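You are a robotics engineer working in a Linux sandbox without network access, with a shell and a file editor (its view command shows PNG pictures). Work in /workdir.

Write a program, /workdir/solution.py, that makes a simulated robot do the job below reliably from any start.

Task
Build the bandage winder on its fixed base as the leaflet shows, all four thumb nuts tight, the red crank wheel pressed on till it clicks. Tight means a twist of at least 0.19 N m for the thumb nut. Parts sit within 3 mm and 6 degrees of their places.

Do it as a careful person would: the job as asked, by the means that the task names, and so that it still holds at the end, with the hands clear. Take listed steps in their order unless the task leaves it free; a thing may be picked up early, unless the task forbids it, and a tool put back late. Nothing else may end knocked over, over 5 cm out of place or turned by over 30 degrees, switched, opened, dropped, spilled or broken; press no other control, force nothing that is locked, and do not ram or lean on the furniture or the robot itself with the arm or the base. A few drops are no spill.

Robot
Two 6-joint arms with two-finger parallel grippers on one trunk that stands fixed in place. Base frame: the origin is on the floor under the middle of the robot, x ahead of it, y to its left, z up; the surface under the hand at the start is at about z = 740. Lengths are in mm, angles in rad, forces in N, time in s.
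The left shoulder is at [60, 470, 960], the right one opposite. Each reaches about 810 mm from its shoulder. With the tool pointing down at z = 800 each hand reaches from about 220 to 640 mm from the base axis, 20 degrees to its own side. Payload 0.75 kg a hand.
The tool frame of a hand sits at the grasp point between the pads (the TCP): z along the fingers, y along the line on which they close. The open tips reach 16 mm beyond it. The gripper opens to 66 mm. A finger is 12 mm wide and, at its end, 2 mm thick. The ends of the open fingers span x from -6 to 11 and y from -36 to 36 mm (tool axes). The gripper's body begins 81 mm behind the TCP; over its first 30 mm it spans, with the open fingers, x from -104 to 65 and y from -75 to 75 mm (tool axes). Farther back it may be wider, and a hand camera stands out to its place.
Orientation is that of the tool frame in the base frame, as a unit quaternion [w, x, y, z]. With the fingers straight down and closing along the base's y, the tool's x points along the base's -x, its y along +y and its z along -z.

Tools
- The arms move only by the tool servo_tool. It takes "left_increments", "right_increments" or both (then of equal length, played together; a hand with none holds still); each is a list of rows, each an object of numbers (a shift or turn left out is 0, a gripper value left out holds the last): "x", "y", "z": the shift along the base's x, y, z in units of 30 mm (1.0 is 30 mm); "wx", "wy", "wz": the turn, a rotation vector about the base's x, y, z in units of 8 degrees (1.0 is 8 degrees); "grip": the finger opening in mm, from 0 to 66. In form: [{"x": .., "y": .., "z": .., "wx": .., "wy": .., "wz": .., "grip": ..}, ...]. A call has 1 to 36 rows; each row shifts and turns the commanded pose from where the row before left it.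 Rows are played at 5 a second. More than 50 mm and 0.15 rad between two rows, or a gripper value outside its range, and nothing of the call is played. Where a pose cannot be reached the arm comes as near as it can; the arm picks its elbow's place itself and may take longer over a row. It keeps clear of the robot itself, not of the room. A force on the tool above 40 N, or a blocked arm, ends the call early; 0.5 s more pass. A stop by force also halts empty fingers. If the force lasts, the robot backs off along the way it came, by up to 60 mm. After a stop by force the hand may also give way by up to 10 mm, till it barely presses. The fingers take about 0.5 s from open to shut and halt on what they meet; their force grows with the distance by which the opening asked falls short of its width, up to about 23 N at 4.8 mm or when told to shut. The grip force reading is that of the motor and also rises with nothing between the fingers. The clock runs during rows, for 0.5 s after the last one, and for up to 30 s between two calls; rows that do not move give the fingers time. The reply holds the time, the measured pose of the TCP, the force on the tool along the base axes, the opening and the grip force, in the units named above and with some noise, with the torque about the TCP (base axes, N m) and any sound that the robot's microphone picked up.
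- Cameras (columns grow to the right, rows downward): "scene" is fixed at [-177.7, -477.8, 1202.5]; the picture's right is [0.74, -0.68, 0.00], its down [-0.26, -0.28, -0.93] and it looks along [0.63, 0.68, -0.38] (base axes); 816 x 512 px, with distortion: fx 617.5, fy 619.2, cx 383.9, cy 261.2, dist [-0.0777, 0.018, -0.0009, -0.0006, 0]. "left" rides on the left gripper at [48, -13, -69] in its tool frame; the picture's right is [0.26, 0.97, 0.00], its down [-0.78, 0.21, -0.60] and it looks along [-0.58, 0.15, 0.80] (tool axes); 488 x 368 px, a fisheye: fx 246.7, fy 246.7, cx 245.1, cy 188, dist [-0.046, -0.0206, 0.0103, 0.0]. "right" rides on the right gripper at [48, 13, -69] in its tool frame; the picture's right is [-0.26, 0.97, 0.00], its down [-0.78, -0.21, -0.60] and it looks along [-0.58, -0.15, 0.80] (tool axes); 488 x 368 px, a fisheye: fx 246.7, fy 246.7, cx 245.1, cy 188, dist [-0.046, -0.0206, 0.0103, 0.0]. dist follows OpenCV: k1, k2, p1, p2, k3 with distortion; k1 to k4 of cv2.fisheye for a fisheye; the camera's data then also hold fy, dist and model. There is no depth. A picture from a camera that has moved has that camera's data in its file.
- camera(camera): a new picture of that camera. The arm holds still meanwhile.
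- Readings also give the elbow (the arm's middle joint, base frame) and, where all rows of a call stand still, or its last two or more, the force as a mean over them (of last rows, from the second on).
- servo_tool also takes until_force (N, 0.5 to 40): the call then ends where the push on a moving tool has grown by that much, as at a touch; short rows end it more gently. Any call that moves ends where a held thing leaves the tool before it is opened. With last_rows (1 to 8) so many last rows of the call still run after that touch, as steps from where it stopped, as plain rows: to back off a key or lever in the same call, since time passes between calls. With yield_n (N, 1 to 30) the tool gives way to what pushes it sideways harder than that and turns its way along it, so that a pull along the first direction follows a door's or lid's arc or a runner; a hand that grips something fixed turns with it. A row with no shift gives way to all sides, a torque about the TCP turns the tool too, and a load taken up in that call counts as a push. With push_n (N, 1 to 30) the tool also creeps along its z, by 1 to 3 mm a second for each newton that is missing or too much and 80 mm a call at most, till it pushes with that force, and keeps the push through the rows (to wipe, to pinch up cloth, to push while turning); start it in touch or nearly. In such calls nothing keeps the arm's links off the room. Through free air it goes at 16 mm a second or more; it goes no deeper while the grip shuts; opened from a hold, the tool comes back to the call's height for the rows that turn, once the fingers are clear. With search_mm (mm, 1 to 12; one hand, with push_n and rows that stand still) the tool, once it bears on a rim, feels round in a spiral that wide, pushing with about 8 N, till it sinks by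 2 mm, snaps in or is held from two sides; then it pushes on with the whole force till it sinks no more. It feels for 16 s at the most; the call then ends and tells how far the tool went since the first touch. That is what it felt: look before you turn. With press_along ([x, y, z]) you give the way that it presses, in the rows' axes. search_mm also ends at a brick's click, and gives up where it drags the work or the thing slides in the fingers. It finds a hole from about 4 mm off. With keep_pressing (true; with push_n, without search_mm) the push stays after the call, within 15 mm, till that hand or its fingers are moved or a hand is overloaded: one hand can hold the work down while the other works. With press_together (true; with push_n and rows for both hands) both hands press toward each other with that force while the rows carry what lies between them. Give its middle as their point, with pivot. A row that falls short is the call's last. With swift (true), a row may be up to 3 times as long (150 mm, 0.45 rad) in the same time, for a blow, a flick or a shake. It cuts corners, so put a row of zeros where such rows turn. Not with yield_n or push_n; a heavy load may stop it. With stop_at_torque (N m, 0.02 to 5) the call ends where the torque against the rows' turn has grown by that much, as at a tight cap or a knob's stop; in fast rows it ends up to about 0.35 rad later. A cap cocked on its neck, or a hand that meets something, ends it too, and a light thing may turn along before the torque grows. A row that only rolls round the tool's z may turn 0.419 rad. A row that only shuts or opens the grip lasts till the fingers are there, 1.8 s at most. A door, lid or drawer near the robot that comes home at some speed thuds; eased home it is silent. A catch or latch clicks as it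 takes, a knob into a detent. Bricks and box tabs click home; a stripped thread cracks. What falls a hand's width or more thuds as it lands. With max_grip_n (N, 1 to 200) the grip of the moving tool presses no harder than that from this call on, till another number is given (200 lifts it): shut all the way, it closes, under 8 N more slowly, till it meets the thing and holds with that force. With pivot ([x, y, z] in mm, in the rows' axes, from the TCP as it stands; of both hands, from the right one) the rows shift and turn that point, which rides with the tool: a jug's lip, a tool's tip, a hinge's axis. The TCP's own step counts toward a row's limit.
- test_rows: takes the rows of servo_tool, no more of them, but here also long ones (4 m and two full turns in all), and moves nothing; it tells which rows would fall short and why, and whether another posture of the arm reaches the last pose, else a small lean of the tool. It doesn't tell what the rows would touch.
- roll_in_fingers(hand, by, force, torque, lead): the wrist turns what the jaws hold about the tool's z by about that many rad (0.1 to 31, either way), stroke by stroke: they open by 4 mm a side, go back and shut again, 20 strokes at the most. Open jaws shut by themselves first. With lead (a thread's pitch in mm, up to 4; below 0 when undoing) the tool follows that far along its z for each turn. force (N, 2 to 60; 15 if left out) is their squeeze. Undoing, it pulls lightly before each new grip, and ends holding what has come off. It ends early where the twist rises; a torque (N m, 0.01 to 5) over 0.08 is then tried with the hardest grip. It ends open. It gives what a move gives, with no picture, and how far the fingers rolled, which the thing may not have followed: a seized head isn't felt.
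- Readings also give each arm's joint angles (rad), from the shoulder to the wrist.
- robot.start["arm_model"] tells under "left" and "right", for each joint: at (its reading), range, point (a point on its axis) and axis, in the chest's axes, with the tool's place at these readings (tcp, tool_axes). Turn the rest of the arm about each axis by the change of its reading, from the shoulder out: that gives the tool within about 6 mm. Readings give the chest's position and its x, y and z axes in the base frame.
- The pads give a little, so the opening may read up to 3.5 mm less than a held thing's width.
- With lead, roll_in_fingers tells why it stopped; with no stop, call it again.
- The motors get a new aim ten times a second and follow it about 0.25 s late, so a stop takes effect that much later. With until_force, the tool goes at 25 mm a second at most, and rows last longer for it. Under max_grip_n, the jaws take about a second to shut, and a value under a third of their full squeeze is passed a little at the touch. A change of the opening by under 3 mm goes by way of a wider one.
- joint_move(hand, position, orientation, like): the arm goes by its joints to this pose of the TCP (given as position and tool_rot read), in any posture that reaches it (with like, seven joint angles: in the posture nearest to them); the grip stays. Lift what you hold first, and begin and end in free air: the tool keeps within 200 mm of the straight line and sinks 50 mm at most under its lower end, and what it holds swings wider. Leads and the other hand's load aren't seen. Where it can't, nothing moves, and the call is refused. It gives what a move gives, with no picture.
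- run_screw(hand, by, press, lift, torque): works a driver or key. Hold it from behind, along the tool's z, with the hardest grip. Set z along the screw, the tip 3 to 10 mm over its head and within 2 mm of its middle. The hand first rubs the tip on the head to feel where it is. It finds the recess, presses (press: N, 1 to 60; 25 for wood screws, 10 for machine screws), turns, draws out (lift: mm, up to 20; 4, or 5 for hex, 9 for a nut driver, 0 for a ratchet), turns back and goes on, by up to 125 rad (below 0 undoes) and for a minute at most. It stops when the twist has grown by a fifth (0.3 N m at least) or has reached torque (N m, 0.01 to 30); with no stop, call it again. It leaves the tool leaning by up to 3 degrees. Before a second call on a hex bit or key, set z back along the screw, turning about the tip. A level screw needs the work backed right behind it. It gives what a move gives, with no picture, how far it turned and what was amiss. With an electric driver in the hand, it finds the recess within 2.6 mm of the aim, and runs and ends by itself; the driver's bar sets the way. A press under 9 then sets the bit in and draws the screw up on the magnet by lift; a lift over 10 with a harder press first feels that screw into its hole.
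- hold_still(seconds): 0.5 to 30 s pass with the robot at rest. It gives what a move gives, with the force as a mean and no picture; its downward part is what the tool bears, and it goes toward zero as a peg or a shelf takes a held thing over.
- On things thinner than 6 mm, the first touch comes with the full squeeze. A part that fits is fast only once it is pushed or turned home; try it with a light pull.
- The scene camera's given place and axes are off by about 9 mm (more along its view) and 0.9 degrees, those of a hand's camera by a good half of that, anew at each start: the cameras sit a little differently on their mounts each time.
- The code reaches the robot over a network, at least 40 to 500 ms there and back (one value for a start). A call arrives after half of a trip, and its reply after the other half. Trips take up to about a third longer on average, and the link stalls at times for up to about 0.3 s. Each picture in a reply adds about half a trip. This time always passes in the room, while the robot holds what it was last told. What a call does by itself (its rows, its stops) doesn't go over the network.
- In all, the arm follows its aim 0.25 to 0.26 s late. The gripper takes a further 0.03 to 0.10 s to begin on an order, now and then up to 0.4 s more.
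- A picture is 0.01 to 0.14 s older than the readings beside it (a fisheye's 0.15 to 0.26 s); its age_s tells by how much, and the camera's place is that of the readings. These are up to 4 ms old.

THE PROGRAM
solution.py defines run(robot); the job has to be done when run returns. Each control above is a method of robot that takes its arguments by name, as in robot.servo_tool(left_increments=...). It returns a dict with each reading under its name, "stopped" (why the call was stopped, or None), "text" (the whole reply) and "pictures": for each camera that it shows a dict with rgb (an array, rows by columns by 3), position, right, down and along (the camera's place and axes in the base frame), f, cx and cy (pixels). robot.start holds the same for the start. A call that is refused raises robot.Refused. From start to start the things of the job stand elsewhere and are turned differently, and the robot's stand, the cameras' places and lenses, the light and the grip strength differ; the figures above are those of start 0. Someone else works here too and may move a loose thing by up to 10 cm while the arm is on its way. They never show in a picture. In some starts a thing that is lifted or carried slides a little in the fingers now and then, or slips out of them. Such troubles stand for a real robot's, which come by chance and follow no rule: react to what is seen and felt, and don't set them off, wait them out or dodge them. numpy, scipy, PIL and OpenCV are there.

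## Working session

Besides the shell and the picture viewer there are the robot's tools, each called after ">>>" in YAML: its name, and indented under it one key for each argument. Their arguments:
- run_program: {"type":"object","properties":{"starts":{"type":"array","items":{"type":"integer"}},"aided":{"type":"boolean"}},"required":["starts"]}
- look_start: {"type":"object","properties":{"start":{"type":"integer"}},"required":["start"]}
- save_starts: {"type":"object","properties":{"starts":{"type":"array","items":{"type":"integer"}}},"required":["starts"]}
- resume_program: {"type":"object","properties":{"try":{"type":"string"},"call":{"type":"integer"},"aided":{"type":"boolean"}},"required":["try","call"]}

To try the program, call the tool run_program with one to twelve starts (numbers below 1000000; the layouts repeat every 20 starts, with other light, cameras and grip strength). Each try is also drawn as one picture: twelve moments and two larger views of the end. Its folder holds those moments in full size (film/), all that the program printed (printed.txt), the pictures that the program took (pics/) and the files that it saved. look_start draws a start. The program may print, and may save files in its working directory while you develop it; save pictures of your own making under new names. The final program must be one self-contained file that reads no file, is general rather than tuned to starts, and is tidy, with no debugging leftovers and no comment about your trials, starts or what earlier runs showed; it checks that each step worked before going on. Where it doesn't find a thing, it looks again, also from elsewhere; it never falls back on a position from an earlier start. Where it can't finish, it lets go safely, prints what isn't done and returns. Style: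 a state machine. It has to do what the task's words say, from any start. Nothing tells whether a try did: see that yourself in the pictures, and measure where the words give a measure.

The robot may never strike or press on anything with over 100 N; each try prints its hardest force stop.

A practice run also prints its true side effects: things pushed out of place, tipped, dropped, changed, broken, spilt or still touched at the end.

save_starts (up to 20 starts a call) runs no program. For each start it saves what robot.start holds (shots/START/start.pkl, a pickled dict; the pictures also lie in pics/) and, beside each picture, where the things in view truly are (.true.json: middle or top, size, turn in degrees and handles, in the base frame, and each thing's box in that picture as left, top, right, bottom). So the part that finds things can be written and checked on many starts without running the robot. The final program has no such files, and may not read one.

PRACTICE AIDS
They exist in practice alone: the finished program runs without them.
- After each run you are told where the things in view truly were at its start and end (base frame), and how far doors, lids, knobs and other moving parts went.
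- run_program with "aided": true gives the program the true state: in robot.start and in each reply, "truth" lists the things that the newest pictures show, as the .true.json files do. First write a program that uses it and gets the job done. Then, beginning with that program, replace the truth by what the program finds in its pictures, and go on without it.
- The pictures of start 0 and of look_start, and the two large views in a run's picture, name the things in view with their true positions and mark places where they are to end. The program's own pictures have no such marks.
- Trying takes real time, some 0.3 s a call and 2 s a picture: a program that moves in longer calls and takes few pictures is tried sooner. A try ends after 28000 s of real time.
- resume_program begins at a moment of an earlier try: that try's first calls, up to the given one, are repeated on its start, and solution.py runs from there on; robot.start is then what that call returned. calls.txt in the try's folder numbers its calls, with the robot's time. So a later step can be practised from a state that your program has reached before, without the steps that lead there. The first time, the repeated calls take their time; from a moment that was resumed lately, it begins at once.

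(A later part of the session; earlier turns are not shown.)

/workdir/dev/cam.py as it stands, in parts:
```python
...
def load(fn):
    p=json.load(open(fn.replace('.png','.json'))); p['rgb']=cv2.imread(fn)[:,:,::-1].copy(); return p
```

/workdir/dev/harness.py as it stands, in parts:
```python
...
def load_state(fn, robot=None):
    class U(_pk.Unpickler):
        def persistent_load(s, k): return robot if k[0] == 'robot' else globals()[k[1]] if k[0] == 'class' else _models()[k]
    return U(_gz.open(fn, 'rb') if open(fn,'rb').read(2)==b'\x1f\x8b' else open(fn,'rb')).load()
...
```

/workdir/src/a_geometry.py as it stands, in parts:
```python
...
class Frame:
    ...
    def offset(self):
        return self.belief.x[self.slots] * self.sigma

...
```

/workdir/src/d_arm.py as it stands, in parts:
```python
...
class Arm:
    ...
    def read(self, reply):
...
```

```bash
cd /workdir && cat src/c_vision.py; cat dev/harness.py dev/base.py dev/x11.py dev/mk.sh dev/ed.py
```

```text
# ---------------------------------------------------------------------------------------------
# Pictures and the fitting of models to them
# ---------------------------------------------------------------------------------------------
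def disc(radius):
    return cv2.getStructuringElement(cv2.MORPH_ELLIPSE, (2 * radius + 1,) * 2)


class Picture:
    """A fisheye picture, white-balanced on the table.  camera is the Frame that it was taken from."""

    def __init__(self, data, camera):
        self.camera = camera
        self.focal = np.array([data["f"], data["fy"]])
        self.centre = np.array([data["cx"], data["cy"]])
        self.dist = np.asarray(data["dist"], float)
        rgb = cv2.GaussianBlur(data["rgb"].astype(np.float32), (0, 0), 0.6)
        grey = rgb.mean(axis=2)
        pale = np.ptp(rgb, axis=2) < 0.28 * rgb.max(axis=2)
        low, high = np.percentile(grey[pale & (grey > 0.4 * np.percentile(grey, 97))], [25, 75])
        self.rgb = rgb / np.median(rgb[pale & (grey >= low) & (grey <= high)], axis=0)
        rows, columns = np.indices(grey.shape)
        self.valid = np.hypot(columns - self.centre[0], rows - self.centre[1]) < 0.965 * self.focal[0]
        self.valid[:2] = self.valid[-2:] = self.valid[:, :2] = self.valid[:, -2:] = False
        self.likeness = self.classify()

    @property
    def T(self):
        return self.camera.T

    def classify(self):
        """For each material, how much each pixel looks like it (0 to 1)."""
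        rgb = cv2.GaussianBlur(self.rgb, (0, 0), 0.6) + 0.03
        red, blue = np.log(rgb[..., 0] / rgb[..., 1]), np.log(rgb[..., 2] / rgb[..., 1])
        light = rgb[..., 1]
        warm = red - blue
        grey = ramp(np.hypot(red, blue), 0.28, 0.14)
        timber = ramp(warm, 0.25, 0.5) * ramp(red + 0.38 * blue, -0.03, 0.05) * ramp(red + blue, 0.45, 0.25)
        maps = dict(
            brown=timber * ramp(light, 1.0, 0.8),
            label=ramp(blue, -0.08, -0.16) * ramp(red, 0.2, 0.12) * ramp(light, 0.6, 0.8),
            steel=ramp(warm, 0.55, 0.3) * ramp(red, -0.45, -0.25) * ramp(light, 0.1, 0.2) * ramp(light, 1.05, 0.65),
            blue=ramp(warm, -0.14, -0.34) * ramp(blue, 0.04, 0.1),
            wood=timber * (0.55 * ramp(light, 0.05, 0.1) + 0.45 * ramp(light, 0.35, 0.55)),
            brass=np.maximum(ramp(blue, -0.3, -0.55) * ramp(red + 0.38 * blue, 0.06, -0.03), ramp(blue, -0.48, -0.6) * ramp(red, 0.8, 0.6)),
            cream=ramp(warm, 0.03, 0.08) * ramp(warm, 0.35, 0.25) * (0.55 * ramp(light, 0.2, 0.3) + 0.45 * ramp(light, 0.95, 1.2)),
            red=ramp(red, 0.5, 0.85) * ramp(blue, -0.45, -0.25),
            black=grey * ramp(light, 0.6, 0.42),
            finger=grey * ramp(light, 0.55, 0.36))
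        anything = np.ones_like(light)
        return np.stack([maps.get(name, anything) for name in MATERIALS]).astype(np.float32)

    def like(self, material):
        return self.likeness[MATERIAL[material]]

    def distort(self, angle):
        return angle * (1 + np.polyval(np.r_[self.dist[::-1], 0], angle ** 2))

    def project(self, points):
        """Pixels of points given in the camera's axes."""
        radius = np.hypot(points[:, 0], points[:, 1]) + 1e-9
        angle = np.minimum(np.arctan2(radius, points[:, 2]), 1.4)
        return self.centre + self.focal * points[:, :2] * (self.distort(angle) / radius)[:, None]

    def pixels(self, points):
        return self.project(apply(inv(self.T), np.atleast_2d(points)))

    def rays(self, pixels):
        """Unit directions, in the base frame, of pixels."""
        xy = (np.atleast_2d(pixels) - self.centre) / self.focal
        radius = np.hypot(xy[:, 0], xy[:, 1]) + 1e-9
        angle = radius.copy()
        for _ in range(5):
            angle *= radius / self.distort(angle)
        return np.c_[xy * (np.sin(angle) / radius)[:, None], np.cos(angle)] @ self.T[:3, :3].T

    def on_level(self, pixels, z):
        rays = self.rays(pixels)
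        return self.T[:3, 3] + rays * ((z - self.T[2, 3]) / np.minimum(rays[:, 2], -0.02))[:, None]

    def read(self, image, pixels, mode=cv2.INTER_LINEAR):
        """Values of an image at an array of pixels (rows x columns x 2)."""
        return cv2.remap(image, pixels.astype(np.float32), None, mode)

    def inside(self, pixels):
        column = np.clip(np.rint(pixels[..., 0]).astype(int), 0, self.valid.shape[1] - 1)
        row = np.clip(np.rint(pixels[..., 1]).astype(int), 0, self.valid.shape[0] - 1)
        return self.valid[row, column]

    def render(self, bodies, pixels):
        """Distance, body number, material and normal of what the models show at pixels."""
        rays = self.rays(pixels)
        depth, owner = np.full(len(rays), np.inf), np.full(len(rays), -1)
        material, normal = np.zeros(len(rays), int), np.zeros((len(rays), 3))
        for number, body in enumerate(bodies):
            R, to_middle = body.T[:3, :3], apply(body.T, body.model.middle) - self.T[:3, 3]
            if not np.any(to_middle @ to_middle - (rays @ to_middle) ** 2 < body.model.radius ** 2):
                continue
            d, m, n = body.model.cast(apply(inv(body.T), self.T[:3, 3]), rays @ R)
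            front = d < depth
            depth[front], owner[front], material[front], normal[front] = d[front], number, m[front], n[front] @ R.T
        return depth, owner, material, normal

    def cover(self, bodies, margin):
        """The pixels that bodies take up, widened by margin pixels."""
        mask = np.zeros(self.valid.shape, np.uint8)
        for body in bodies:
            for solid in body.model.solids:
                ends = solid.points[solid.edges]
                points = apply(inv(self.T) @ body.T, np.vstack([solid.points, ends.mean(axis=1)]))
                if points[:, 2].max() > 0:
                    cv2.fillConvexPoly(mask, cv2.convexHull(np.rint(self.project(points)).astype(np.int32)), 1)
        return cv2.dilate(mask, disc(margin)) > 0


class Outline:
    """Points along the visible edges of a body in a picture, and where the picture has them."""

    def __init__(self, picture, body, others, spacing=4.0):
        self.picture, self.body = picture, body
        model, to_camera = body.model, inv(picture.T) @ body.T
        facing = model.faces @ np.r_[inv(to_camera)[:3, 3], 1] > 0
        shown = np.flatnonzero((facing[:, 0] != facing[:, 1]) | (facing[:, 0] & model.sharp))
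        corners = picture.project(apply(to_camera, model.points))
        lengths = np.linalg.norm(np.diff(corners[model.edges[shown]], axis=1)[:, 0], axis=1)
        counts = np.where(lengths > 1, np.maximum(np.rint(lengths / spacing), 1), 0).astype(int)
        edge = np.repeat(shown, counts)
        along = (np.arange(len(edge)) - np.repeat(np.cumsum(counts) - counts, counts) + 0.5) / np.repeat(counts, counts)
        a, b = model.points[model.edges[edge, 0]], model.points[model.edges[edge, 1]]
        points = a + (b - a) * along[:, None]
        seen = apply(to_camera, points)
        pixels = picture.project(seen)
        tangent = picture.project(apply(to_camera, points + (b - a) * 1e-3)) - pixels
        normals = tangent[:, ::-1] * [1, -1] / (np.linalg.norm(tangent, axis=1)[:, None] + 1e-12)
        distance = np.linalg.norm(seen, axis=1)

        sides = np.vstack([pixels - 0.7 * normals, pixels + 0.7 * normals]).reshape(-1, 2)
        rendered = picture.render([body] + [other for other in others if other is not body], sides)
        depth, owner, material, normal = (np.stack(np.split(values, 2)) for values in rendered)
        own = (owner == 0) & (np.abs(depth - distance) < 4 + 0.03 * distance) & (material == model.edge_material[edge])
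        hidden = np.any((owner != 0) & (depth < distance - 3), axis=0)
        differs = (material[0] != material[1]) | (np.sum(normal[0] * normal[1], axis=1) < 0.6)
        differs &= np.any(material != MATERIAL["finger"], axis=0)
        glancing = np.abs(np.sum(normal * picture.rays(pixels), axis=2)) < 0.25
        material[glancing & np.isin(material, GLOSSY)] = MATERIAL["other"]
        differs &= np.any(material != MATERIAL["other"], axis=0)
        keep = own.any(axis=0) & ~hidden & differs & picture.inside(pixels) & (seen[:, 2] > 5)
        self.points, self.pixels, self.normals = points[keep], pixels[keep], normals[keep]
        self.edge, self.along, self.sides = edge[keep], along[keep], material[:, keep]
        self.target, self.weight = self.pixels, np.zeros(keep.sum())

    def search(self, reach):
        """Looks up to reach pixels across each edge for the step between its two materials."""
        picture, count = self.picture, len(self.points)
        if not count:
            return self
        offsets = np.arange(-2 * int(reach) - 5, 2 * int(reach) + 6) / 2
        line = self.pixels[:, None] + offsets[None, :, None] * self.normals[:, None]
        tangent = (self.normals[:, ::-1] * [1, -1])[:, None]
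        colours = sum(picture.read(picture.rgb, line + k * tangent) for k in (-1, 0, 1)) / 3
        slope = np.zeros(line.shape[:2])
        slope[:, 1:-1] = np.linalg.norm(colours[:, 2:] - colours[:, :-2], axis=2)
        likeness = {m: picture.read(picture.likeness[m], line) for m in np.unique(self.sides)}
        looks = np.array([[likeness[m][i] for i, m in enumerate(side)] for side in self.sides])
        shaded = 0.7 * ramp(colours.mean(axis=2), 0.3, 0.15)
        looks = np.maximum(looks, shaded * (self.sides[0] == self.sides[1])[:, None])
        vague = np.isin(self.sides, [MATERIAL["other"], MATERIAL["hole"]])[:, :, None]
        telling = np.where(self.sides[::-1] == MATERIAL["steel"], 0.65, 0.85)[:, :, None]
        looks = np.where(vague, 1 - telling * looks[::-1], looks)
        agreement = looks[0][:, :-10] * looks[1][:, 10:]
        middle = slope[:, 5:-5]
        peak = (middle >= slope[:, 4:-6]) & (middle >= slope[:, 6:-4])
        valid = picture.inside(line)
        contrast = middle / np.clip(0.2 + 1.3 * colours[:, 5:-5].mean(axis=2), 0, 1)
        score = peak * agreement * np.minimum(contrast, 0.25) * valid[:, :-10] * valid[:, 10:]
        best = np.argmax(score * np.exp(-0.7 * (offsets[5:-5] / reach) ** 2), axis=1)
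        rows = np.arange(count)
        before, at, after = (slope[rows, best + 5 + k] for k in (-1, 0, 1))
        fine = 0.25 * (after - before) / np.maximum(2 * at - before - after, 1e-6)
        self.target = self.pixels + (offsets[best + 5] + np.clip(fine, -0.25, 0.25))[:, None] * self.normals
        crease = self.sides[0] == self.sides[1]
        self.weight = ramp(score[rows, best], 0.008, 0.05) * np.where(crease, 0.6 * (reach < 5), 1.0)
        return self

    def misses(self):
        """Pixels by which the edge points miss what was found, for the poses as they are now."""
        pixels = self.picture.project(apply(inv(self.picture.T) @ self.body.T, self.points))
        return np.sum((pixels - self.target) * self.normals, axis=1)

    def slopes(self):
        """How the misses change with a twist of the body in its own frame."""
        to_camera = inv(self.picture.T) @ self.body.T
        seen = apply(to_camera, self.points)
        pixels = self.picture.project(seen)
        by_shift = np.array([np.sum((self.picture.project(seen + 0.01 * axis) - pixels) * self.normals, axis=1)
                             for axis in to_camera[:3, :3].T]).T / 0.01
        return np.c_[by_shift, np.cross(self.points, by_shift)]

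    def chain(self):
        """That twist for each unknown of the belief."""
        return adjoint(inv(self.body.T)) @ (self.body.slopes() - self.picture.camera.slopes())

    def doubt(self):
        """Pixels by which the edges may lie off where they are believed to be."""
        if not len(self.points):
            return 0.0
        slopes, chain = self.slopes(), self.chain()
        return float(np.sqrt(np.mean(np.sum(slopes @ (chain @ self.body.belief.P @ chain.T) * slopes, axis=1))))

    @property
    def hits(self):
        return (self.weight > 0.3) & (np.abs(self.misses()) < 1.2)

    def share(self, unseen):
        """The share of the edges that were found, among those that tell most about the least sure axis.

        unseen is what an axis counts for that no edge tells about.
        """
        if not len(self.points):
            return 0.0
        telling = self.slopes()[:, :3] ** 2
        telling /= telling.sum(axis=1)[:, None]
        return float(np.min((self.hits @ telling[:, :2] + 0.5 * unseen) / (telling[:, :2].sum(axis=0) + 0.5)))


class Fit:
    """Changes the belief till the outlines of bodies lie on the edges in a picture.

    It has to be closed with keep() or undo().
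    """

    EDGE_SIGMA = 1.5
    MODEL_SIGMA = sigmas(0.15, 0.1)

    def __init__(self, picture, bodies, hiding, widest=24):
        self.picture = picture
        self.belief = belief = picture.camera.belief
        self.start, self.prior = belief.x, inv(belief.P)
        self.information = self.prior
        outlines = [Outline(picture, body, hiding) for body in bodies]
        reaches = {o.body: np.clip(3 * o.doubt(), 4, widest) for o in outlines if len(o.points) > 5}
        outlines = [o for o in outlines if o.body in reaches]
        while outlines:
            for outline in outlines:
                outline.search(round(reaches[outline.body]))
            chains = [outline.chain() for outline in outlines]
            for part in (2, 3, 5):
                self.step(outlines, chains, [max(reaches[o.body] / part, 0.5) for o in outlines])
            if max(reaches.values()) <= 2:
                break
            reaches = {body: max(0.6 * reach, 2) for body, reach in reaches.items()}
            outlines = [Outline(picture, body, hiding) for body in reaches]
        self.outlines = {outline.body: outline for outline in outlines}

    def share(self, body, unseen=1.0):
        return self.outlines[body].share(unseen) if body in self.outlines else 0.0

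    def match(self, body):
        """The share of all edges of a body that were found."""
        return float(np.mean(self.outlines[body].hits)) if body in self.outlines and len(self.outlines[body].points) else 0.0

    def evidence(self, body):
        """Edge points that were found speak for the pose of a body, and the others against it."""
        return (self.match(body) - 0.45) * len(self.outlines[body].points) if body in self.outlines else -99.0

    def step(self, outlines, chains, scales):
        self.information, pull = self.prior.copy(), self.prior @ (self.belief.x - self.start)
        for outline, chain, scale in zip(outlines, chains, scales):
            misses, slopes = outline.misses(), outline.slopes()
            weight = outline.weight / (1 + (misses / scale) ** 2) ** 2 / max(self.EDGE_SIGMA, scale) ** 2
            own = slopes.T @ (slopes * weight[:, None])
            trust = inv(np.eye(6) + own * self.MODEL_SIGMA ** 2)
            self.information += chain.T @ (trust @ own) @ chain
            pull += chain.T @ (trust @ (slopes.T @ (weight * misses)))
        self.belief.set(self.belief.x - np.linalg.solve(self.information, pull))

    def keep(self):
        P = inv(self.information)
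        self.belief.P = (P + P.T) / 2

    def undo(self):
        self.belief.set(self.start)


# ======================= development harness =======================
import gzip as _gz, pickle as _pk, io as _io, time as _time, os as _os, traceback as _tb
np.set_printoptions(precision=2, suppress=True, linewidth=200)
_notes = open('notes.txt', 'w') if globals().get('_LIVE', True) else None
class Logged:
    count = 0
    def __init__(s, robot):
        s.r = robot; s.start = robot.start; s.Refused = robot.Refused; s.f = open('log.pkl', 'wb'); _pk.dump(('start', {'base': Logged.count}, robot.start), s.f)
    def __getattr__(s, name):
        def call(**k):
            o = getattr(s.r, name)(**k); Logged.count += 1; _pk.dump((name, k, o), s.f); s.f.flush(); return o
        return call
def note(*a):
    t = ' '.join(str(round(float(x), 2)) if isinstance(x, (float, np.floating)) else str(x) for x in a)
    if _notes: _notes.write(f'[{Logged.count}] {t}\n'); _notes.flush()
    elif globals().get('VERBOSE'): print(t)
def _models(): return {**{('M', k): v for k, v in MODELS.items()}, **{('F', k): v for k, v in FINGERS.items()}, **{('G', k): v for k, v in GRIPPER.items()}}
def dump_state(obj, fn):
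    ids = {id(v): k for k, v in _models().items()}
    class P(_pk.Pickler):
        def persistent_id(s, o):
            if isinstance(o, Logged): return ('robot', 0)
            if isinstance(o, Model): return ids.get(id(o))
            if isinstance(o, type) and globals().get(o.__name__) is o and o.__module__ == Arm.__module__: return ('class', o.__name__)
        def reducer_override(s, o):
            if isinstance(o, dict) or isinstance(o, type) or type(o).__module__ != Arm.__module__ or not hasattr(o, '__dict__') or callable(o): return NotImplemented
            d = dict(o.__dict__)
            if 'reply' in d: d['reply'] = {k: v for k, v in d['reply'].items() if k != 'pictures'}
            return (object.__new__, (type(o),), d)
    with _gz.open(fn, 'wb', 1) as f: P(f).dump(obj)
def load_state(fn, robot=None):
    class U(_pk.Unpickler):
        def persistent_load(s, k): return robot if k[0] == 'robot' else globals()[k[1]] if k[0] == 'class' else _models()[k]
    return U(_gz.open(fn, 'rb') if open(fn,'rb').read(2)==b'\x1f\x8b' else open(fn,'rb')).load()
if _notes:
    _os.makedirs('pre', exist_ok=True); _look = World.look
    def _spy(self, arm, *a, **k):
        dump_state(self, f'pre/{Logged.count + 1:04d}.pkl'); return _look(self, arm, *a, **k)
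    World.look = _spy
def drive(job,state,until,most=4):
    while state not in until:
        note('STATE',state,job.step.name if job.todo else '', round(job.arm.reply['time']) if job.arm else 0,round(_time.process_time()))
        job.next=state; dump_state(job,f'state_{Logged.count:04d}_{state}.pkl')
        try: state=getattr(job,state)()
        except Trouble as e:
            note('TROUBLE',e); job.failures+=1; state='recover'
            if job.failures>most: return None
    job.next=state; dump_state(job,f'state_{Logged.count:04d}_{state}.pkl')
    return state
def resume(robot,fn):
    import glob
    fn=glob.glob('/workdir/runs/'+fn)[0]; Logged.count=int(fn.split('state_')[1][:4]); r=Logged(robot); job=load_state(fn,r); return r,job
def g6(a,b): return gap(a,b)/sigmas(1,1)
LIMIT=3800
def run(robot):
    job=None
    try:
        r=Logged(robot); job,state=Job(r),'survey'
        while state:
            now=max(a.reply['time'] for a in job.world.arms)
            note('STATE',state,job.step.name if job.todo else '',round(now),round(_time.process_time()))
            job.next=state; dump_state(job,f'state_{Logged.count:04d}_{state}.pkl')
            try: state=getattr(job,state)()
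            except (Trouble,robot.Refused) as e:
                note('TROUBLE',e); print(f'Trouble in {state} at {round(now)}: {str(e)[:100]}'); job.failures+=1; state='recover' if job.part else 'survey'
            if state and (job.failures>MOST_FAILURES or now>LIMIT): state='finish'
    except Exception: note(_tb.format_exc()); print(_tb.format_exc()[-400:])
#!/bin/bash
cd /workdir && cat src/*.py dev/harness.py dev/base.py "$@" > solution.py && python -m py_compile solution.py
def sub(fn,a,b,n=1):
    fn='/workdir/'+fn
    s=open(fn).read(); assert s.count(a)>=1,(fn,a); open(fn,'w').write(s.replace(a,b,n))
def cut(fn,a,b,new):
    fn='/workdir/'+fn
    s=open(fn).read(); i=s.index(a); j=s.index(b,i) if b else len(s); open(fn,'w').write(s[:i]+new+s[j:])
A,B,C,D,E,F,G=['src/'+n+'.py' for n in ('a_geometry','b_models','c_vision','d_arm','e_world','f_plan','g_job')]
```

```bash
cd /workdir && cat tmp/q.py; cat tmp/l.py; cat tmp/n.sh; cat > tmp/jl.py <<'EOF'
import pickle,glob,sys,numpy as np
np.set_printoptions(precision=3,suppress=True,linewidth=200)
def calls(d):
    f=open(d+'/log.pkl','rb')
    while True:
        try: yield pickle.load(f)
        except EOFError: return
for d in sorted(glob.glob('runs/019_*')):
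    lo={s:np.full(7,9.) for s in('left','right')};hi={s:np.full(7,-9.) for s in('left','right')}
    for i,(n,k,o) in enumerate(calls(d)):
        if n=='start':
            rng=o['arm_model']['left']['range']
        for s in lo:
            if s+'_joint angles' in o:
                q=np.array(o[s+'_joint angles']);lo[s]=np.minimum(lo[s],q);hi[s]=np.maximum(hi[s],q)
    print(d,*[f"{s}: {lo[s][[4,5,6]]} {hi[s][[4,5,6]]}" for s in lo])
print(rng)
EOF
OMP_NUM_THREADS=1 python tmp/jl.py
```

```text
exec(open('/workdir/dev/tools.py').read())
run=sys.argv[1].replace('_','_start'); side=sys.argv[2]; a,b=map(int,sys.argv[3:5])
print(Chain(runlog(run)[0][2],side).limits.T)
for n,c,q,o in track_commands(run,side):
    if a<=n<=b: print(n,'cmd',c[-1].round(3),'q',q.round(3),'d',((q-c[-1])*1000).round(),o[side+'_wrist_force'],[l for l in o['text'].split('\n') if not l.startswith(('left','right','time','chest','stops so','stopped','truth'))])
exec(open('/workdir/dev/tools.py').read())
run=sys.argv[1].replace('_','_start'); log=runlog(run); base=log[0][1].get('base',0)
for n in range(int(sys.argv[2]),int(sys.argv[3])+1):
    name,k,o=log[n-base]
    side='left' if 'left_increments' in k or k.get('camera')=='left' or k.get('hand')=='left' else 'right'
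    rows=k.get(side+'_increments',[]); tot=np.sum([[r.get(a,0) for a in('x','y','z','wx','wy','wz')] for r in rows],axis=0)*[30,30,30,8,8,8] if rows else ''
    print(n,name,side,len(rows),tot,{a:b for a,b in k.items() if 'increments' not in a} if name!='camera' else '',*( [o['time'],o[side+'_position'],'F',o[side+'_wrist_force'],'T',o[side+'_ft_torque'],o[side+'_gripper_width'],(o['stopped'] or '')[:200],o.get('sound','')] if name!='camera' else []))
#!/bin/bash
# usage: n.sh run_start from to
awk -v a=$2 -v b=${3:-99999} '{n=substr($1,2,length($1)-2)+0; if(n>=a&&n<=b) print}' /workdir/runs/${1/_/_start}/notes.txt | grep -v "identify" | cut -c1-${W:-170}
runs/019_start28 left: [-1.054  0.546 -2.978] [0.543 2.079 2.967] right: [-1.002  0.328 -2.246] [1.538 1.812 2.508]
runs/019_start29 left: [-0.609  0.524 -3.011] [0.335 1.564 2.934] right: [-1.018  0.243 -1.915] [1.41  1.756 2.731]
runs/019_start30 left: [-0.482  0.527 -3.009] [1.361 1.616 3.016] right: [-0.531  0.618 -3.011] [1.644 1.735 2.934]
runs/019_start31 left: [-0.668  0.59  -2.993] [0.593 1.752 2.971] right: [-0.511  0.621 -2.227] [1.424 1.731 1.543]
runs/019_start32 left: [-0.515  0.499 -3.018] [1.674 1.719 3.016] right: [-1.686  0.372 -2.642] [1.67  1.744 2.613]
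runs/019_start33 left: [-0.627  0.588 -2.651] [0.731 1.649 2.719] right: [-0.351  0.733 -2.403] [0.489 1.799 3.063]
runs/019_start34 left: [-0.632  0.639 -2.609] [0.215 2.087 2.611] right: [-0.922  0.38  -2.538] [0.354 1.709 2.698]
runs/019_start35 left: [-1.065  0.332 -2.964] [0.586 1.88  2.979] right: [-0.716  0.661 -2.892] [1.389 1.756 2.761]
runs/019_start36 left: [-0.935  0.478 -2.944] [0.187 1.749 3.011] right: [-1.047  0.489 -2.934] [1.627 1.819 3.06 ]
runs/019_start37 left: [-1.602  0.41  -2.506] [0.771 1.752 2.927] right: [-0.201  0.641 -2.283] [0.077 1.682 0.941]
runs/019_start38 left: [-0.822  0.539 -2.969] [0.675 1.637 2.985] right: [-0.6    0.501 -2.934] [1.648 1.674 3.007]
runs/019_start39 left: [-0.826  0.583 -2.997] [0.527 1.897 2.974] right: [-1.162  0.421 -2.754] [1.655 1.723 2.32 ]
[[-3.05433, 3.05433], [-1.81514, 1.22173], [0.0, 0.0], [0.03491, 3.10669], [-3.05433, 3.05433], [-1.8326, 2.19911], [-3.05433, 3.05433]]
```

```bash
cd /workdir && cat dev/tools.py | head -80; cat > tmp/of.py <<'EOF'
exec(open('/workdir/dev/tools.py').read())
import glob
np.set_printoptions(precision=3)
for d in sorted(glob.glob('runs/019_*')):
    f=sorted(glob.glob(d+'/state_*'))[-2]
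    j=load_state(f)
    print(d,*[f"{a.side} {a.links.offset} fl {a.flange.offset[5]:.3f}" for a in j.world.arms])
EOF
OMP_NUM_THREADS=1 python tmp/of.py
```

```text
import glob,json,pickle,sys,os,time
for f in sorted(glob.glob('/workdir/src/*.py')): exec(compile(open(f).read(),f,'exec'))
_LIVE=False; exec(compile(open("/workdir/dev/harness.py").read(),"harness","exec"))
np.set_printoptions(precision=2,suppress=True,linewidth=170)
def runlog(run):
    f=open(glob.glob(f'/workdir/runs/{run}/log.pkl')[0],'rb'); out=[]
    while True:
        try: out.append(pickle.load(f))
        except Exception: break
    return out
def show(p,outlines=(),sc=2,crop=None,pts=(),gamma=.7):
    im=(np.clip(p.rgb/1.7,0,1)**gamma*255).astype(np.uint8)[:,:,::-1]
    x0,y0,x1,y1=crop or (0,0,im.shape[1],im.shape[0])
    im=cv2.warpAffine(np.ascontiguousarray(im),np.array([[sc,0,-x0*sc],[0,sc,-y0*sc]],float),(int((x1-x0)*sc),int((y1-y0)*sc)),flags=cv2.INTER_CUBIC)
    for o in outlines:
        px=p.project(apply(inv(p.T)@o.body.T,o.points)); m=o.misses()
        for q,w,e in zip(px,o.weight,m):
            c=(0,255,0) if w>.3 and abs(e)<1.2 else (0,0,255) if w>.3 else (255,0,255)
            cv2.circle(im,tuple(int(v) for v in np.rint((q-(x0,y0))*sc*16)),12,c,-1,cv2.LINE_AA,4)
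    for q in pts: cv2.drawMarker(im,tuple(int(v) for v in np.rint((np.array(q)-(x0,y0))*sc)),(0,255,255),cv2.MARKER_CROSS,8)
    return im
def sheet(ims,cols,fn='/workdir/tmp/a.png',labels=None):
    h=max(i.shape[0] for i in ims); w=max(i.shape[1] for i in ims)
    ims=[cv2.copyMakeBorder(i,0,h-i.shape[0],0,w-i.shape[1],0) for i in ims]
    for k,i in enumerate(ims): cv2.putText(i,str(labels[k] if labels else k),(3,16),0,0.5,(0,255,255),1)
    while len(ims)%cols: ims.append(np.zeros_like(ims[0]))
    cv2.imwrite(fn,np.vstack([np.hstack(ims[j:j+cols]) for j in range(0,len(ims),cols)]))
KIND={'winder cheek':'cheek','brass bearing':'bearing','clamp bar':'bar','guide roller':'roller','winder spindle':'spindle','thumb nut':'nut','crank wheel':'wheel','notched rest':'rack'}
def truth_things(i):
    T={}
    for c in('scene','left','right'):
        for t in json.load(open(f'/workdir/shots/{i%20}/pics/000_{c}.true.json'))['things']: T[(t['name'],tuple(t['centre']))]=t
    return list(T.values())
def truth_pose(t):
    k=KIND.get(t['name'])
    if not k: return None
    x,y,z=t['centre']
    return k,(flat(x,y,z,t['yaw'])@shift(y=10*(k=='spindle')) if k in('roller','spindle') else flat(x,y,z-t['size'][2]/2,t['yaw']+(0 if k=='wheel' else 90)))
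BASES={i:(490,120) for i in range(20)}; BASES.update({0:(440,170),3:(440,70),4:(490,70),10:(440,70),16:(440,70),18:(440,70),19:(440,70)})
def start_of(i): return pickle.load(open(f'/workdir/shots/{i}/start.pkl','rb'))
def gd(A,B): g=gap(A,B); g[3:]/=DEG; return g
BASES.update({8:(540,70),9:(490,70)})
def seats():
    P=np.eye(4); out=[]
    out+=[('cheek',shift(y=s*70)) for s in (1,-1)]
    out+=[('roller',shift(x,0,f+3.85)) for x,f in ROLLER_SLOTS]
    out+=[('bearing',shift(NOTCH_X,s*70,NOTCH_FLOOR)) for s in (1,-1)]
    out+=[('spindle',shift(NOTCH_X,0,SPINDLE_HEIGHT))]
    out+=[('bar',shift(0,s*70,56)) for s in (1,-1)]
    out+=[('nut',shift(a*70,b*70,68)) for a in (1,-1) for b in (1,-1)]
    out+=[('wheel',shift(NOTCH_X,SPINDLE_STOP,SPINDLE_HEIGHT)@turn('x',90))]
    return out
def true_world(i):
    class R: start=start_of(i)
    w=World(R()); w.plate.lay(flat(*BASES[i],758),np.zeros(6))
    for x in map(truth_pose,truth_things(i)):
        if x and w.of(x[0],'unseen'): w.of(x[0],'unseen')[0].lay(x[1],np.zeros(6))
    return w
class Feed:
    def camera(s,camera): return s.now
def relook(run,n,search=False,log=None):
    """world after redoing the look of call n"""
    log=log or runlog(run); r=Feed(); base=log[0][1].get('base',0); name,k,r.now=log[n-base]; assert name=='camera',name
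    fn=f'/workdir/runs/{run}/pre/{n:04d}.pkl'
    if os.path.exists(fn): w=load_state(fn,r)
    else:
        c=[f for f in sorted(glob.glob(f'/workdir/runs/{run}/state_*')) if int(f.split('state_')[1][:4])<n][-1]; w=load_state(c,r).world
        for a in w.arms: a.read(log[n-1][2] if log[n-1][0]!='camera' else log[n-2][2])
    a=w.left if k['camera']=='left' else w.right
    return w,a,w.look(a,search)
def overlay(w,a,p,**k): return show(p,[Outline(p,b,w.hiding(a)).search(2) for b in w.known()],**k)
def track_commands(run,side):
    """yields call number, dead-reckoned joint commands of all rows (less sag), measured q"""
    log=runlog(run); st=log[0][2]; ch=Chain(st,side)
    def rd(o):
        w,x,y,z=o[side+'_tool_rot']; return inv(ch.shoulder)@pose(o[side+'_position'],Rotation.from_quat([x,y,z,w]).as_matrix())
    q=ch.inverse(rd(st)); C=ch.forward(q+Arm.SAG*ch.weight(q))
    for n,(name,k,o) in enumerate(log):
        if name=='servo_tool' and side+'_increments' in k:
            Cs=[]
runs/019_start28 left [ 0.002 -0.003  0.001 -0.     0.034 -0.004] fl -0.001 right [-0.012 -0.001  0.001  0.072  0.03  -0.007] fl -0.000
runs/019_start29 left [-0.012 -0.007 -0.009  0.048  0.033  0.006] fl -0.000 right [-0.004  0.007 -0.012  0.011  0.009  0.016] fl -0.000
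runs/019_start30 left [ 0.019 -0.002 -0.002 -0.123  0.002 -0.02 ] fl -0.000 right [-0.009  0.002 -0.004 -0.004 -0.032 -0.053] fl 0.001
runs/019_start31 left [ 0.009  0.006  0.002 -0.034  0.003 -0.017] fl 0.000 right [ 0.018 -0.    -0.001 -0.064  0.042  0.012] fl -0.000
runs/019_start32 left [-0.018  0.002 -0.005  0.092  0.019  0.034] fl -0.001 right [ 0.017 -0.004 -0.001 -0.048  0.026  0.006] fl -0.000
runs/019_start33 left [-0.01   0.009  0.001  0.036  0.019  0.059] fl -0.001 right [ 0.021  0.001  0.005 -0.097 -0.027  0.007] fl -0.001
runs/019_start34 left [ 0.004 -0.004 -0.012  0.014 -0.021  0.013] fl 0.000 right [ 0.005  0.005  0.003  0.008  0.01  -0.03 ] fl 0.000
runs/019_start35 left [ 0.004 -0.006 -0.003 -0.032 -0.001 -0.053] fl 0.000 right [ 0.009 -0.001 -0.012 -0.05   0.007  0.1  ] fl -0.002
runs/019_start36 left [-0.006  0.003 -0.009  0.053 -0.031 -0.007] fl 0.001 right [ 0.005  0.003 -0.004  0.001  0.02   0.005] fl -0.000
runs/019_start37 left [-0.014  0.009  0.001  0.036 -0.036  0.156] fl -0.003 right [ 0.009  0.002 -0.014 -0.053  0.028 -0.043] fl 0.001
runs/019_start38 left [ 0.016 -0.001  0.002 -0.042 -0.045  0.007] fl 0.000 right [ 0.005  0.002 -0.     0.     0.029  0.003] fl -0.000
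runs/019_start39 left [-0.002  0.001  0.     0.001  0.001 -0.061] fl 0.001 right [ 0.008  0.002  0.003 -0.035  0.006  0.032] fl -0.001
```

```bash
cd /workdir && grep -n "TROUBLE" runs/019_start3[3467]/notes.txt runs/019_start31/notes.txt | cut -c1-160
```

```text
runs/019_start33/notes.txt:519:[496] TROUBLE the nut is not where it was
runs/019_start33/notes.txt:792:[788] TROUBLE the fingers missed the near right nut
runs/019_start33/notes.txt:1057:[1106] TROUBLE the fingers missed the nut
runs/019_start33/notes.txt:1062:[1109] TROUBLE no grasp reaches a nut
runs/019_start33/notes.txt:1067:[1140] TROUBLE no nut was found
runs/019_start33/notes.txt:1074:[1149] TROUBLE no grasp reaches a nut
runs/019_start33/notes.txt:1078:[1186] TROUBLE no nut was found
runs/019_start33/notes.txt:1085:[1191] TROUBLE no grasp reaches a nut
runs/019_start33/notes.txt:1089:[1228] TROUBLE no nut was found
runs/019_start33/notes.txt:1096:[1233] TROUBLE no grasp reaches a nut
runs/019_start33/notes.txt:1100:[1270] TROUBLE no nut was found
runs/019_start33/notes.txt:1107:[1275] TROUBLE no grasp reaches a nut
runs/019_start34/notes.txt:303:[245] TROUBLE the bar is not where it was
runs/019_start34/notes.txt:315:[255] TROUBLE the fingers missed the bar
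runs/019_start34/notes.txt:329:[265] TROUBLE the fingers missed the bar
runs/019_start34/notes.txt:335:[268] TROUBLE no grasp reaches a bar
runs/019_start34/notes.txt:343:[302] TROUBLE no bar was found
runs/019_start34/notes.txt:396:[349] TROUBLE no grasp reaches a bar
runs/019_start34/notes.txt:404:[387] TROUBLE no bar was found
runs/019_start34/notes.txt:411:[420] TROUBLE no bar was found
runs/019_start34/notes.txt:418:[425] TROUBLE no grasp reaches a bar
runs/019_start34/notes.txt:425:[458] TROUBLE no bar was found
runs/019_start34/notes.txt:432:[464] TROUBLE no grasp reaches a bar
runs/019_start34/notes.txt:437:[496] TROUBLE no bar was found
runs/019_start34/notes.txt:444:[501] TROUBLE no grasp reaches a bar
runs/019_start34/notes.txt:451:[536] TROUBLE no bar was found
runs/019_start34/notes.txt:458:[542] TROUBLE no grasp reaches a bar
runs/019_start36/notes.txt:379:[316] TROUBLE the fingers missed the far right nut
runs/019_start36/notes.txt:657:[648] TROUBLE the right arm stopped in row 3 (right hand): the force on the tool passed its limit at 40 N (the readings are from 
runs/019_start37/notes.txt:222:[174] TROUBLE the bearing is not where it was
runs/019_start37/notes.txt:423:[353] TROUBLE the left arm stopped in row 2 (left hand): the arm was blocked; the commanded pose is now the measured one
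runs/019_start37/notes.txt:441:[376] TROUBLE the left arm stopped in row 12 (left hand): the arm was blocked; the commanded pose is now the measured one
runs/019_start37/notes.txt:465:[406] TROUBLE the left arm stopped in row 12 (left hand): the arm was blocked; the commanded pose is now the measured one
runs/019_start37/notes.txt:483:[429] TROUBLE the left arm stopped in row 12 (left hand): the arm was blocked; the commanded pose is now the measured one
runs/019_start37/notes.txt:495:[446] TROUBLE the left arm stopped in row 12 (left hand): the arm was blocked; the commanded pose is now the measured one
runs/019_start37/notes.txt:574:[547] TROUBLE the left arm stopped in row 12 (left hand): the arm was blocked; the commanded pose is now the measured one
runs/019_start37/notes.txt:586:[564] TROUBLE the left arm stopped in row 2 (left hand): the arm was blocked; the commanded pose is now the measured one
runs/019_start37/notes.txt:598:[581] TROUBLE the left arm stopped in row 4 (left hand): the arm was blocked; the commanded pose is now the measured one
runs/019_start37/notes.txt:616:[604] TROUBLE the left arm stopped in row 12 (left hand): the arm was blocked; the commanded pose is now the measured one
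runs/019_start37/notes.txt:634:[627] TROUBLE the left arm stopped in row 5 (left hand): the arm was blocked; the commanded pose is now the measured one
runs/019_start31/notes.txt:142:[120] TROUBLE the left arm stopped in row 1 (left hand): the held thing left the tool; the commanded pose is now the measured one
runs/019_start31/notes.txt:779:[803] TROUBLE the nut is not where it was
runs/019_start31/notes.txt:990:[1027] TROUBLE the left arm stopped in row 3 (left hand): the force on the tool passed its limit at 52 N (the readings are from a
```

```bash
cd /workdir && W=190 tmp/n.sh 019_33 760 800; W=190 tmp/n.sh 019_36 296 325
```

```text
[761]   near 1.0 [-0.49  1.38 -0.25 -0.18  0.09  0.81]
[763]   at [-0.49  0.35 -1.28 -0.05  0.21 -0.04]
[764]   width 23.9 33.8
[765] STATE carry near right nut 1836 397
[765]   seating 2.21
[767] load [0.96] [ 0.5   0.03  0.01  0.07 -0.03  0.03]
[767]   look 0.93 0.98 23.9 [ 0.65  1.13 36.18]
[767] STATE insert near right nut 1842 398
[769] load [0.84] [ 0.06  0.02 -0.09  0.05  0.    0.02]
[769]   look 0.83 0.96 23.9 [ 0.84 -1.63 18.56]
[770]   hover [ 0.88 -2.3  10.9 ]
[771]   hover [-0.26  0.34 16.1 ]
[772]   down [-0.26  0.38  7.  ] [-11.8 -13.2   3.4]
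[773] load [0.86] [-0.32  0.   -0.26  0.03  0.04  0.02]
[773]   look 0.87 0.82 23.9 [0.3  0.4  6.98]
[773] STATE start_nut near right nut 1851 402
[773]   yaws 285.0 230 185
[774] STATE release near right nut 1855 402
[776] STATE check near right nut 1860 402
[777]   mounted 0.86 0.99 [-0.09  0.27  6.66]
[777] STATE run_down near right nut 1860 404
[777]   tighten 285 240 [-0.47  0.   -0.88] 6.66
[788] TROUBLE the fingers missed the near right nut
[788] STATE recover near right nut 1878 405
[790] STATE check near right nut 1880 405
[791]   mounted 0.68 0.97 [0.26 0.04 6.61]
[791] STATE run_down near right nut 1880 407
[791]   tighten 285 240 [-0.47  0.   -0.88] 6.61
[800]     step 11.25 23.9 [-0.22  0.38  0.12]
[297] load [0.91] [ 0.08  0.01 -0.17  0.06  0.02  0.  ]
[297]   look 0.93 0.91 23.7 [-1.02 -1.1  20.5 ]
[298]   hover [-0.46  0.72 17.08]
[299]   down [0.26 0.85 7.14] [2.9 0.4 6.8]
[300] load [0.91] [ 0.19  0.02 -0.02  0.04 -0.01  0.  ]
[300]   look 0.93 0.89 23.7 [0.24 0.54 7.51]
[300] STATE start_nut far right nut 918 326
[300]   yaws 280.0 220 175
[301] STATE release far right nut 923 326
[303] STATE check far right nut 928 326
[304]   mounted 0.81 0.87 [-0.33  0.15  7.59]
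[304] STATE run_down far right nut 928 330
[304]   tighten 280 235 [-0.57  0.   -0.82] 7.59
[316] TROUBLE the fingers missed the far right nut
[316] STATE recover far right nut 949 333
[318] STATE check far right nut 951 333
[319]   mounted 0.56 0.57 [-0.48 -0.01  7.59]
[319] STATE run_down far right nut 951 335
[319]   tighten 280 230 [-0.57  0.   -0.82] 7.59
```

```bash
cd /workdir && W=190 tmp/n.sh 019_36 632 660; W=190 tmp/n.sh 019_31 1012 1040
```

```text
[632]     step 10.0 23.8 [-0.07  0.32  0.39]
[633]     step 20.0 23.9 [-0.06  0.23  0.35]
[634]     step 30.0 23.4 [-0.04  0.19  0.2 ]
[635]     step 40.0 22.3 [-0.03  0.34  0.36]
[636]     step 50.0 22.4 [0.13 0.28 0.45]
[636]   stroke 50 False 1.5 0.12 22.4 [ 9.   7.9 -2.6] [0.13 0.28 0.45]
[639]     step 10.0 22.4 [0.06 0.17 0.54]
[640]     step 20.0 22.7 [-0.05  0.2   0.69]
[641]     step 30.0 23.6 [-0.06  0.16  0.47]
[641]   stroke 30.0 True 1.36 -0.95 23.6 [ 9.8  7.  -1.4] [-0.06  0.16  0.47]
[644]     step 10.0 22.7 [-0.16  0.19  0.14]
[645]     step 20.0 22.7 [-0.03  0.29  0.7 ]
[646]     step 30.0 23.3 [0.06 0.19 0.57]
[647]     step 40.0 23.2 [0.12 0.27 0.51]
[648] TROUBLE the right arm stopped in row 3 (right hand): the force on the tool passed its limit at 40 N (the readings are from after the stop); the commanded pose is now the measured one
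[648] STATE recover far right nut 1493 360
[650] STATE check far right nut 1497 360
[651]   mounted 0.95 0.85 [-0.35  0.07  1.46]
[651] STATE run_down far right nut 1497 362
[651]   tighten 280 235 [-0.57  0.   -0.82] 1.46
[659]     step 11.25 22.6 [-0.02  0.14  0.17]
[660]     step 22.5 22.6 [-0.07  0.3   0.6 ]
[1012]     step 36.43 23.0 [-0.14 -0.25  0.43]
[1013]     step 48.57 23.9 [-0.12 -0.1   0.3 ]
[1013]   stroke 48.57 True 0.68 0.87 23.9 [-5.6  3.6  1.8] [-0.12 -0.1   0.3 ]
[1016]     step 12.14 23.6 [-0.03 -0.14  0.16]
[1017]     step 24.29 22.7 [-0.18 -0.08 -0.02]
[1018]     step 36.43 22.8 [-0.14 -0.23  0.46]
[1019]     step 48.57 23.4 [-0.12 -0.11  0.44]
[1020]     step 60.71 22.5 [-0.16 -0.24  0.2 ]
[1021]     step 72.86 21.9 [-0.16 -0.16  0.31]
[1022]     step 85.0 21.7 [-0.04 -0.03  0.31]
[1023]     step 97.14 20.8 [-0.19 -0.08  0.29]
[1024]     step 109.29 19.4 [-0.28 -0.13  0.4 ]
[1025]     step 121.43 16.7 [ 0.01 -0.05  0.37]
[1026]     step 133.57 13.5 [ 0.01 -0.06  0.46]
[1027] TROUBLE the left arm stopped in row 3 (left hand): the force on the tool passed its limit at 52 N (the readings are from after the stop); the commanded pose is now the measured one
[1027] STATE recover near left nut 2513 473
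[1029] STATE check near left nut 2517 473
[1030]   mounted 0.93 0.9 [ 0.1  -0.07  0.55]
[1030] STATE run_down near left nut 2517 474
[1030]   tighten 130 -210 [ 0.  0. -1.] 0.55
[1039]     step 12.14 24.2 [-0.1  -0.15  0.23]
[1039]   stroke 12.14 True 0.55 2.52 24.2 [-1.4 -1.7 -7.5] [-0.1  -0.15  0.23]
```

```bash
cd /workdir && export OMP_NUM_THREADS=1; python tmp/l.py 019_33 777 800 | cut -c1-200; python tmp/l.py 019_36 304 328 | cut -c1-200
```

```text
777 camera right 0  
778 servo_tool right 12 [  1.54  -4.02 -46.73  -1.12   3.25  27.64] {} 1863.4 [409.6, 38.7, 929.9] F [-1.4, -1.9, 0.0] T [-0.02, -0.07, -0.06] 39.0  
779 camera right 0  
780 servo_tool right 20 [  1.27   1.3  -50.35  -1.19  -0.23  -7.27] {} 1865.8 [400.9, 32.4, 953.5] F [-2.5, -1.5, -0.7] T [0.08, -0.16, -0.05] 39.0  
781 servo_tool right 36 [  0.82  -2.38 -33.69  -1.07  -0.37  -5.39] {} 1866.6 [397.0, 27.0, 959.8] F [-0.6, 0.2, -2.9] T [0.05, -0.15, -0.09] 39.0  
782 servo_tool right 13 [  3.1    2.22 -16.79  -0.65   0.1   -3.86] {} 1869.8 [401.5, 28.4, 948.7] F [8.6, 8.7, 1.6] T [-0.09, 0.08, 0.11] 39.0  
783 servo_tool right 34 [ 0.23  0.01  0.76 -0.15 -0.16 -0.01] {} 1870.7 [396.7, 26.0, 992.1] F [-3.6, -2.2, 0.1] T [0.06, -0.12, -0.06] 39.0  
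784 servo_tool right 36 [  3.15  -1.5  -53.15  -2.29   0.4   -9.14] {} 1871.7 [389.8, 21.3, 981.6] F [3.6, 4.5, -1.6] T [-0.09, 0.12, 0.05] 39.0  
785 servo_tool right 8 [ 3.39  3.34 -4.66  0.17 -0.2  -1.86] {} 1873.9 [394.5, 24.1, 980.0] F [7.3, 6.5, -0.5] T [-0.1, 0.14, 0.06] 39.0  
786 servo_tool right 36 [  4.42  -0.8  -58.59  -2.7    0.5  -10.87] {} 1874.7 [390.4, 20.5, 1013.4] F [-3.3, -2.9, 0.1] T [0.09, -0.18, -0.05] 39.0  
787 servo_tool right 5 [ 2.35  2.6   1.99  0.46 -0.42 -0.6 ] {} 1876.3 [391.7, 21.7, 1009.2] F [2.2, 1.3, 1.1] T [-0.13, 0.1, 0.06] 39.0  
788 servo_tool right 2 [0. 0. 0. 0. 0. 0.] {} 1877.5 [391.5, 22.1, 999.9] F [1.3, 2.9, 0.3] T [-0.14, 0.08, 0.09] 0.0  
789 servo_tool right 2 [0. 0. 0. 0. 0. 0.] {} 1878.7 [392.6, 22.2, 993.2] F [4.0, 5.7, -1.0] T [-0.11, 0.12, 0.12] 32.9  
790 servo_tool right 11 [-30.35 -53.08 133.13   4.1   -3.96  20.42] {} 1879.5 [389.8, 18.5, 1001.1] F [2.2, 1.2, -1.4] T [0.05, -0.13, -0.1] 32.9  
791 camera right 0  
792 servo_tool right 14 [  33.73   34.71 -165.44   -8.41    4.9   -33.06] {} 1885.2 [420.2, 48.5, 865.8] F [2.8, 0.9, 3.0] T [-0.1, 0.13, 0.08] 38.8  
793 camera right 0  
794 servo_tool right 6 [ 4.1   3.39  4.63  1.83 -1.42 -0.71] {} 1888.5 [421.9, 49.8, 852.7] F [4.9, 5.3, -0.5] T [-0.1, 0.07, 0.05] 38.8  
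795 servo_tool right 8 [ -4.24  -4.03 -37.55  -2.44   2.39  -0.5 ] {} 1890.7 [418.3, 46.9, 830.9] F [-7.6, -9.5, 2.6] T [0.13, -0.17, -0.04] 39.1  
796 servo_tool right 5 [ 1.6   3.09 28.28  1.82 -1.63  0.1 ] {} 1892.3 [417.5, 46.0, 833.0] F [10.8, 12.8, -3.0] T [0.02, 0.06, 0.02] 38.9  
797 servo_tool right 4 [ 0.85 -1.05  2.59 -0.07 -0.22 -0.14] {} 1893.7 [417.0, 45.5, 833.4] F [1.2, 2.6, -3.4] T [0.14, -0.11, -0.06] 38.9  
798 servo_tool right 4 [ 0.79  0.79  3.16  0.5  -0.14 -0.28] {} 1895.1 [417.4, 45.7, 834.1] F [4.6, 4.1, -3.3] T [0.01, 0.02, 0.01] 38.9  
799 servo_tool right 2 [0. 0. 0. 0. 0. 0.] {} 1896.3 [418.1, 45.9, 834.8] F [10.5, 12.7, 0.9] T [-0.12, 0.17, 0.1] 23.9  
800 servo_tool right 3 [ -3.75   1.8   -3.35   1.16  -0.53 -10.48] {} 1897.5 [416.5, 46.6, 835.6] F [8.6, 7.2, 0.2] T [-0.22, 0.38, 0.12] 23.9  
304 camera right 0  
305 servo_tool right 12 [  6.75   6.93 -34.58   1.75  -1.95  33.91] {} 933.2 [498.4, -22.8, 954.4] F [-5.8, -2.7, 0.7] T [-0.01, -0.12, -0.12] 38.7  
306 camera right 0  
307 servo_tool right 22 [  4.4    6.49 -54.63  -2.95   0.11  -7.57] {} 937.3 [491.1, -28.9, 950.2] F [0.3, 0.8, -3.0] T [-0.08, 0.04, 0.03] 38.7  
308 servo_tool right 36 [  4.07   3.48 -41.55  -3.01  -0.74  -8.02] {} 938.2 [486.2, -34.9, 973.3] F [1.0, 1.0, -2.8] T [0.02, -0.1, -0.11] 38.7  
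309 servo_tool right 6 [ 0.67  0.81 -2.63 -0.2   0.01 -0.69] {} 940.4 [487.5, -34.4, 982.4] F [3.9, 2.9, -0.8] T [0.06, -0.08, -0.09] 38.7  
310 servo_tool right 36 [ 1.35  1.32  4.92  0.03 -0.86  0.15] {} 941.3 [482.5, -36.4, 984.6] F [-1.9, -0.9, -2.2] T [0.05, -0.1, -0.13] 38.7  
311 servo_tool right 3 [ 0.15  0.06  0.04  0.02  0.01 -0.09] {} 942.6 [482.4, -36.9, 985.3] F [-0.6, -0.7, -1.8] T [0.02, -0.09, -0.14] 38.7  
312 servo_tool right 36 [  8.34   5.77 -57.81  -4.36   0.08 -10.33] {} 943.5 [479.7, -41.2, 994.0] F [0.5, 0.2, -2.0] T [0.03, -0.1, -0.12] 38.7  
313 servo_tool right 3 [ 0.26  0.14  0.27  0.04 -0.02 -0.08] {} 945.0 [479.0, -41.1, 989.7] F [7.7, 4.9, -0.9] T [-0.04, 0.15, 0.09] 38.7  
314 servo_tool right 36 [  9.65   7.07 -52.76  -4.05  -0.21 -10.64] {} 945.9 [472.0, -49.0, 1009.8] F [2.9, 2.9, -2.5] T [0.02, -0.12, -0.11] 38.7  
315 servo_tool right 5 [ 0.71  0.69 -2.19 -0.16  0.06 -0.58] {} 947.6 [471.0, -48.5, 1014.5] F [-2.2, -1.5, -2.4] T [0.03, -0.09, -0.12] 38.7  
316 servo_tool right 2 [0. 0. 0. 0. 0. 0.] {} 949.2 [471.3, -48.5, 1015.2] F [1.0, 0.9, -0.9] T [-0.01, -0.09, -0.07] 0.0  
317 servo_tool right 2 [0. 0. 0. 0. 0. 0.] {} 950.5 [471.3, -48.6, 1015.2] F [4.4, 3.1, -0.1] T [-0.1, 0.04, 0.05] 33.2  
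318 servo_tool right 11 [-42.81 -63.57 143.95   8.19  -5.77  21.6 ] {} 951.4 [465.1, -55.6, 1027.2] F [3.8, 2.8, -1.8] T [0.04, -0.11, -0.14] 33.2  
319 camera right 0  
320 servo_tool right 15 [  52.84   54.14 -175.7   -14.62    6.19  -34.96] {} 958.2 [515.2, -6.9, 877.9] F [2.3, 1.3, 1.6] T [-0.09, 0.08, 0.1] 38.9  
321 camera right 0  
322 servo_tool right 6 [ 0.45  6.41  4.8   1.31 -1.31 -1.18] {} 963.8 [512.3, -1.2, 861.6] F [10.4, 8.1, 0.5] T [-0.03, 0.14, 0.1] 38.9  
323 servo_tool right 7 [ 1.9  -2.58 -8.71 -0.49  0.34 -0.72] {} 965.9 [513.5, -2.4, 858.1] F [9.1, 6.0, 0.5] T [-0.01, 0.13, 0.11] 38.9  
324 servo_tool right 4 [-2.44  2.01  0.33 -0.15 -0.26  0.22] {} 967.4 [512.2, -2.1, 854.6] F [10.1, 7.3, -0.5] T [-0.03, 0.15, 0.08] 38.9  
325 servo_tool right 4 [ 1.57 -3.4  -1.45 -0.26  0.32 -0.61] {} 968.9 [512.1, -4.3, 853.9] F [-4.2, -3.0, -1.2] T [0.13, -0.1, -0.06] 38.9  
326 servo_tool right 3 [-2.52  1.49 -1.12 -0.11  0.07  0.05] {} 970.3 [511.7, -3.8, 853.6] F [8.1, 6.0, -1.5] T [-0.03, 0.15, 0.1] 38.9  
327 servo_tool right 2 [0. 0. 0. 0. 0. 0.] {} 971.6 [511.1, -3.1, 853.3] F [11.1, 7.7, 2.8] T [-0.05, 0.21, 0.09] 23.1  
328 servo_tool right 3 [ -1.85  -1.23  -0.07   0.41   0.62 -10.18] {} 972.9 [510.0, -3.7, 853.3] F [11.9, 10.0, 0.8] T [-0.11, 0.06, 0.13] 23.1  
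```

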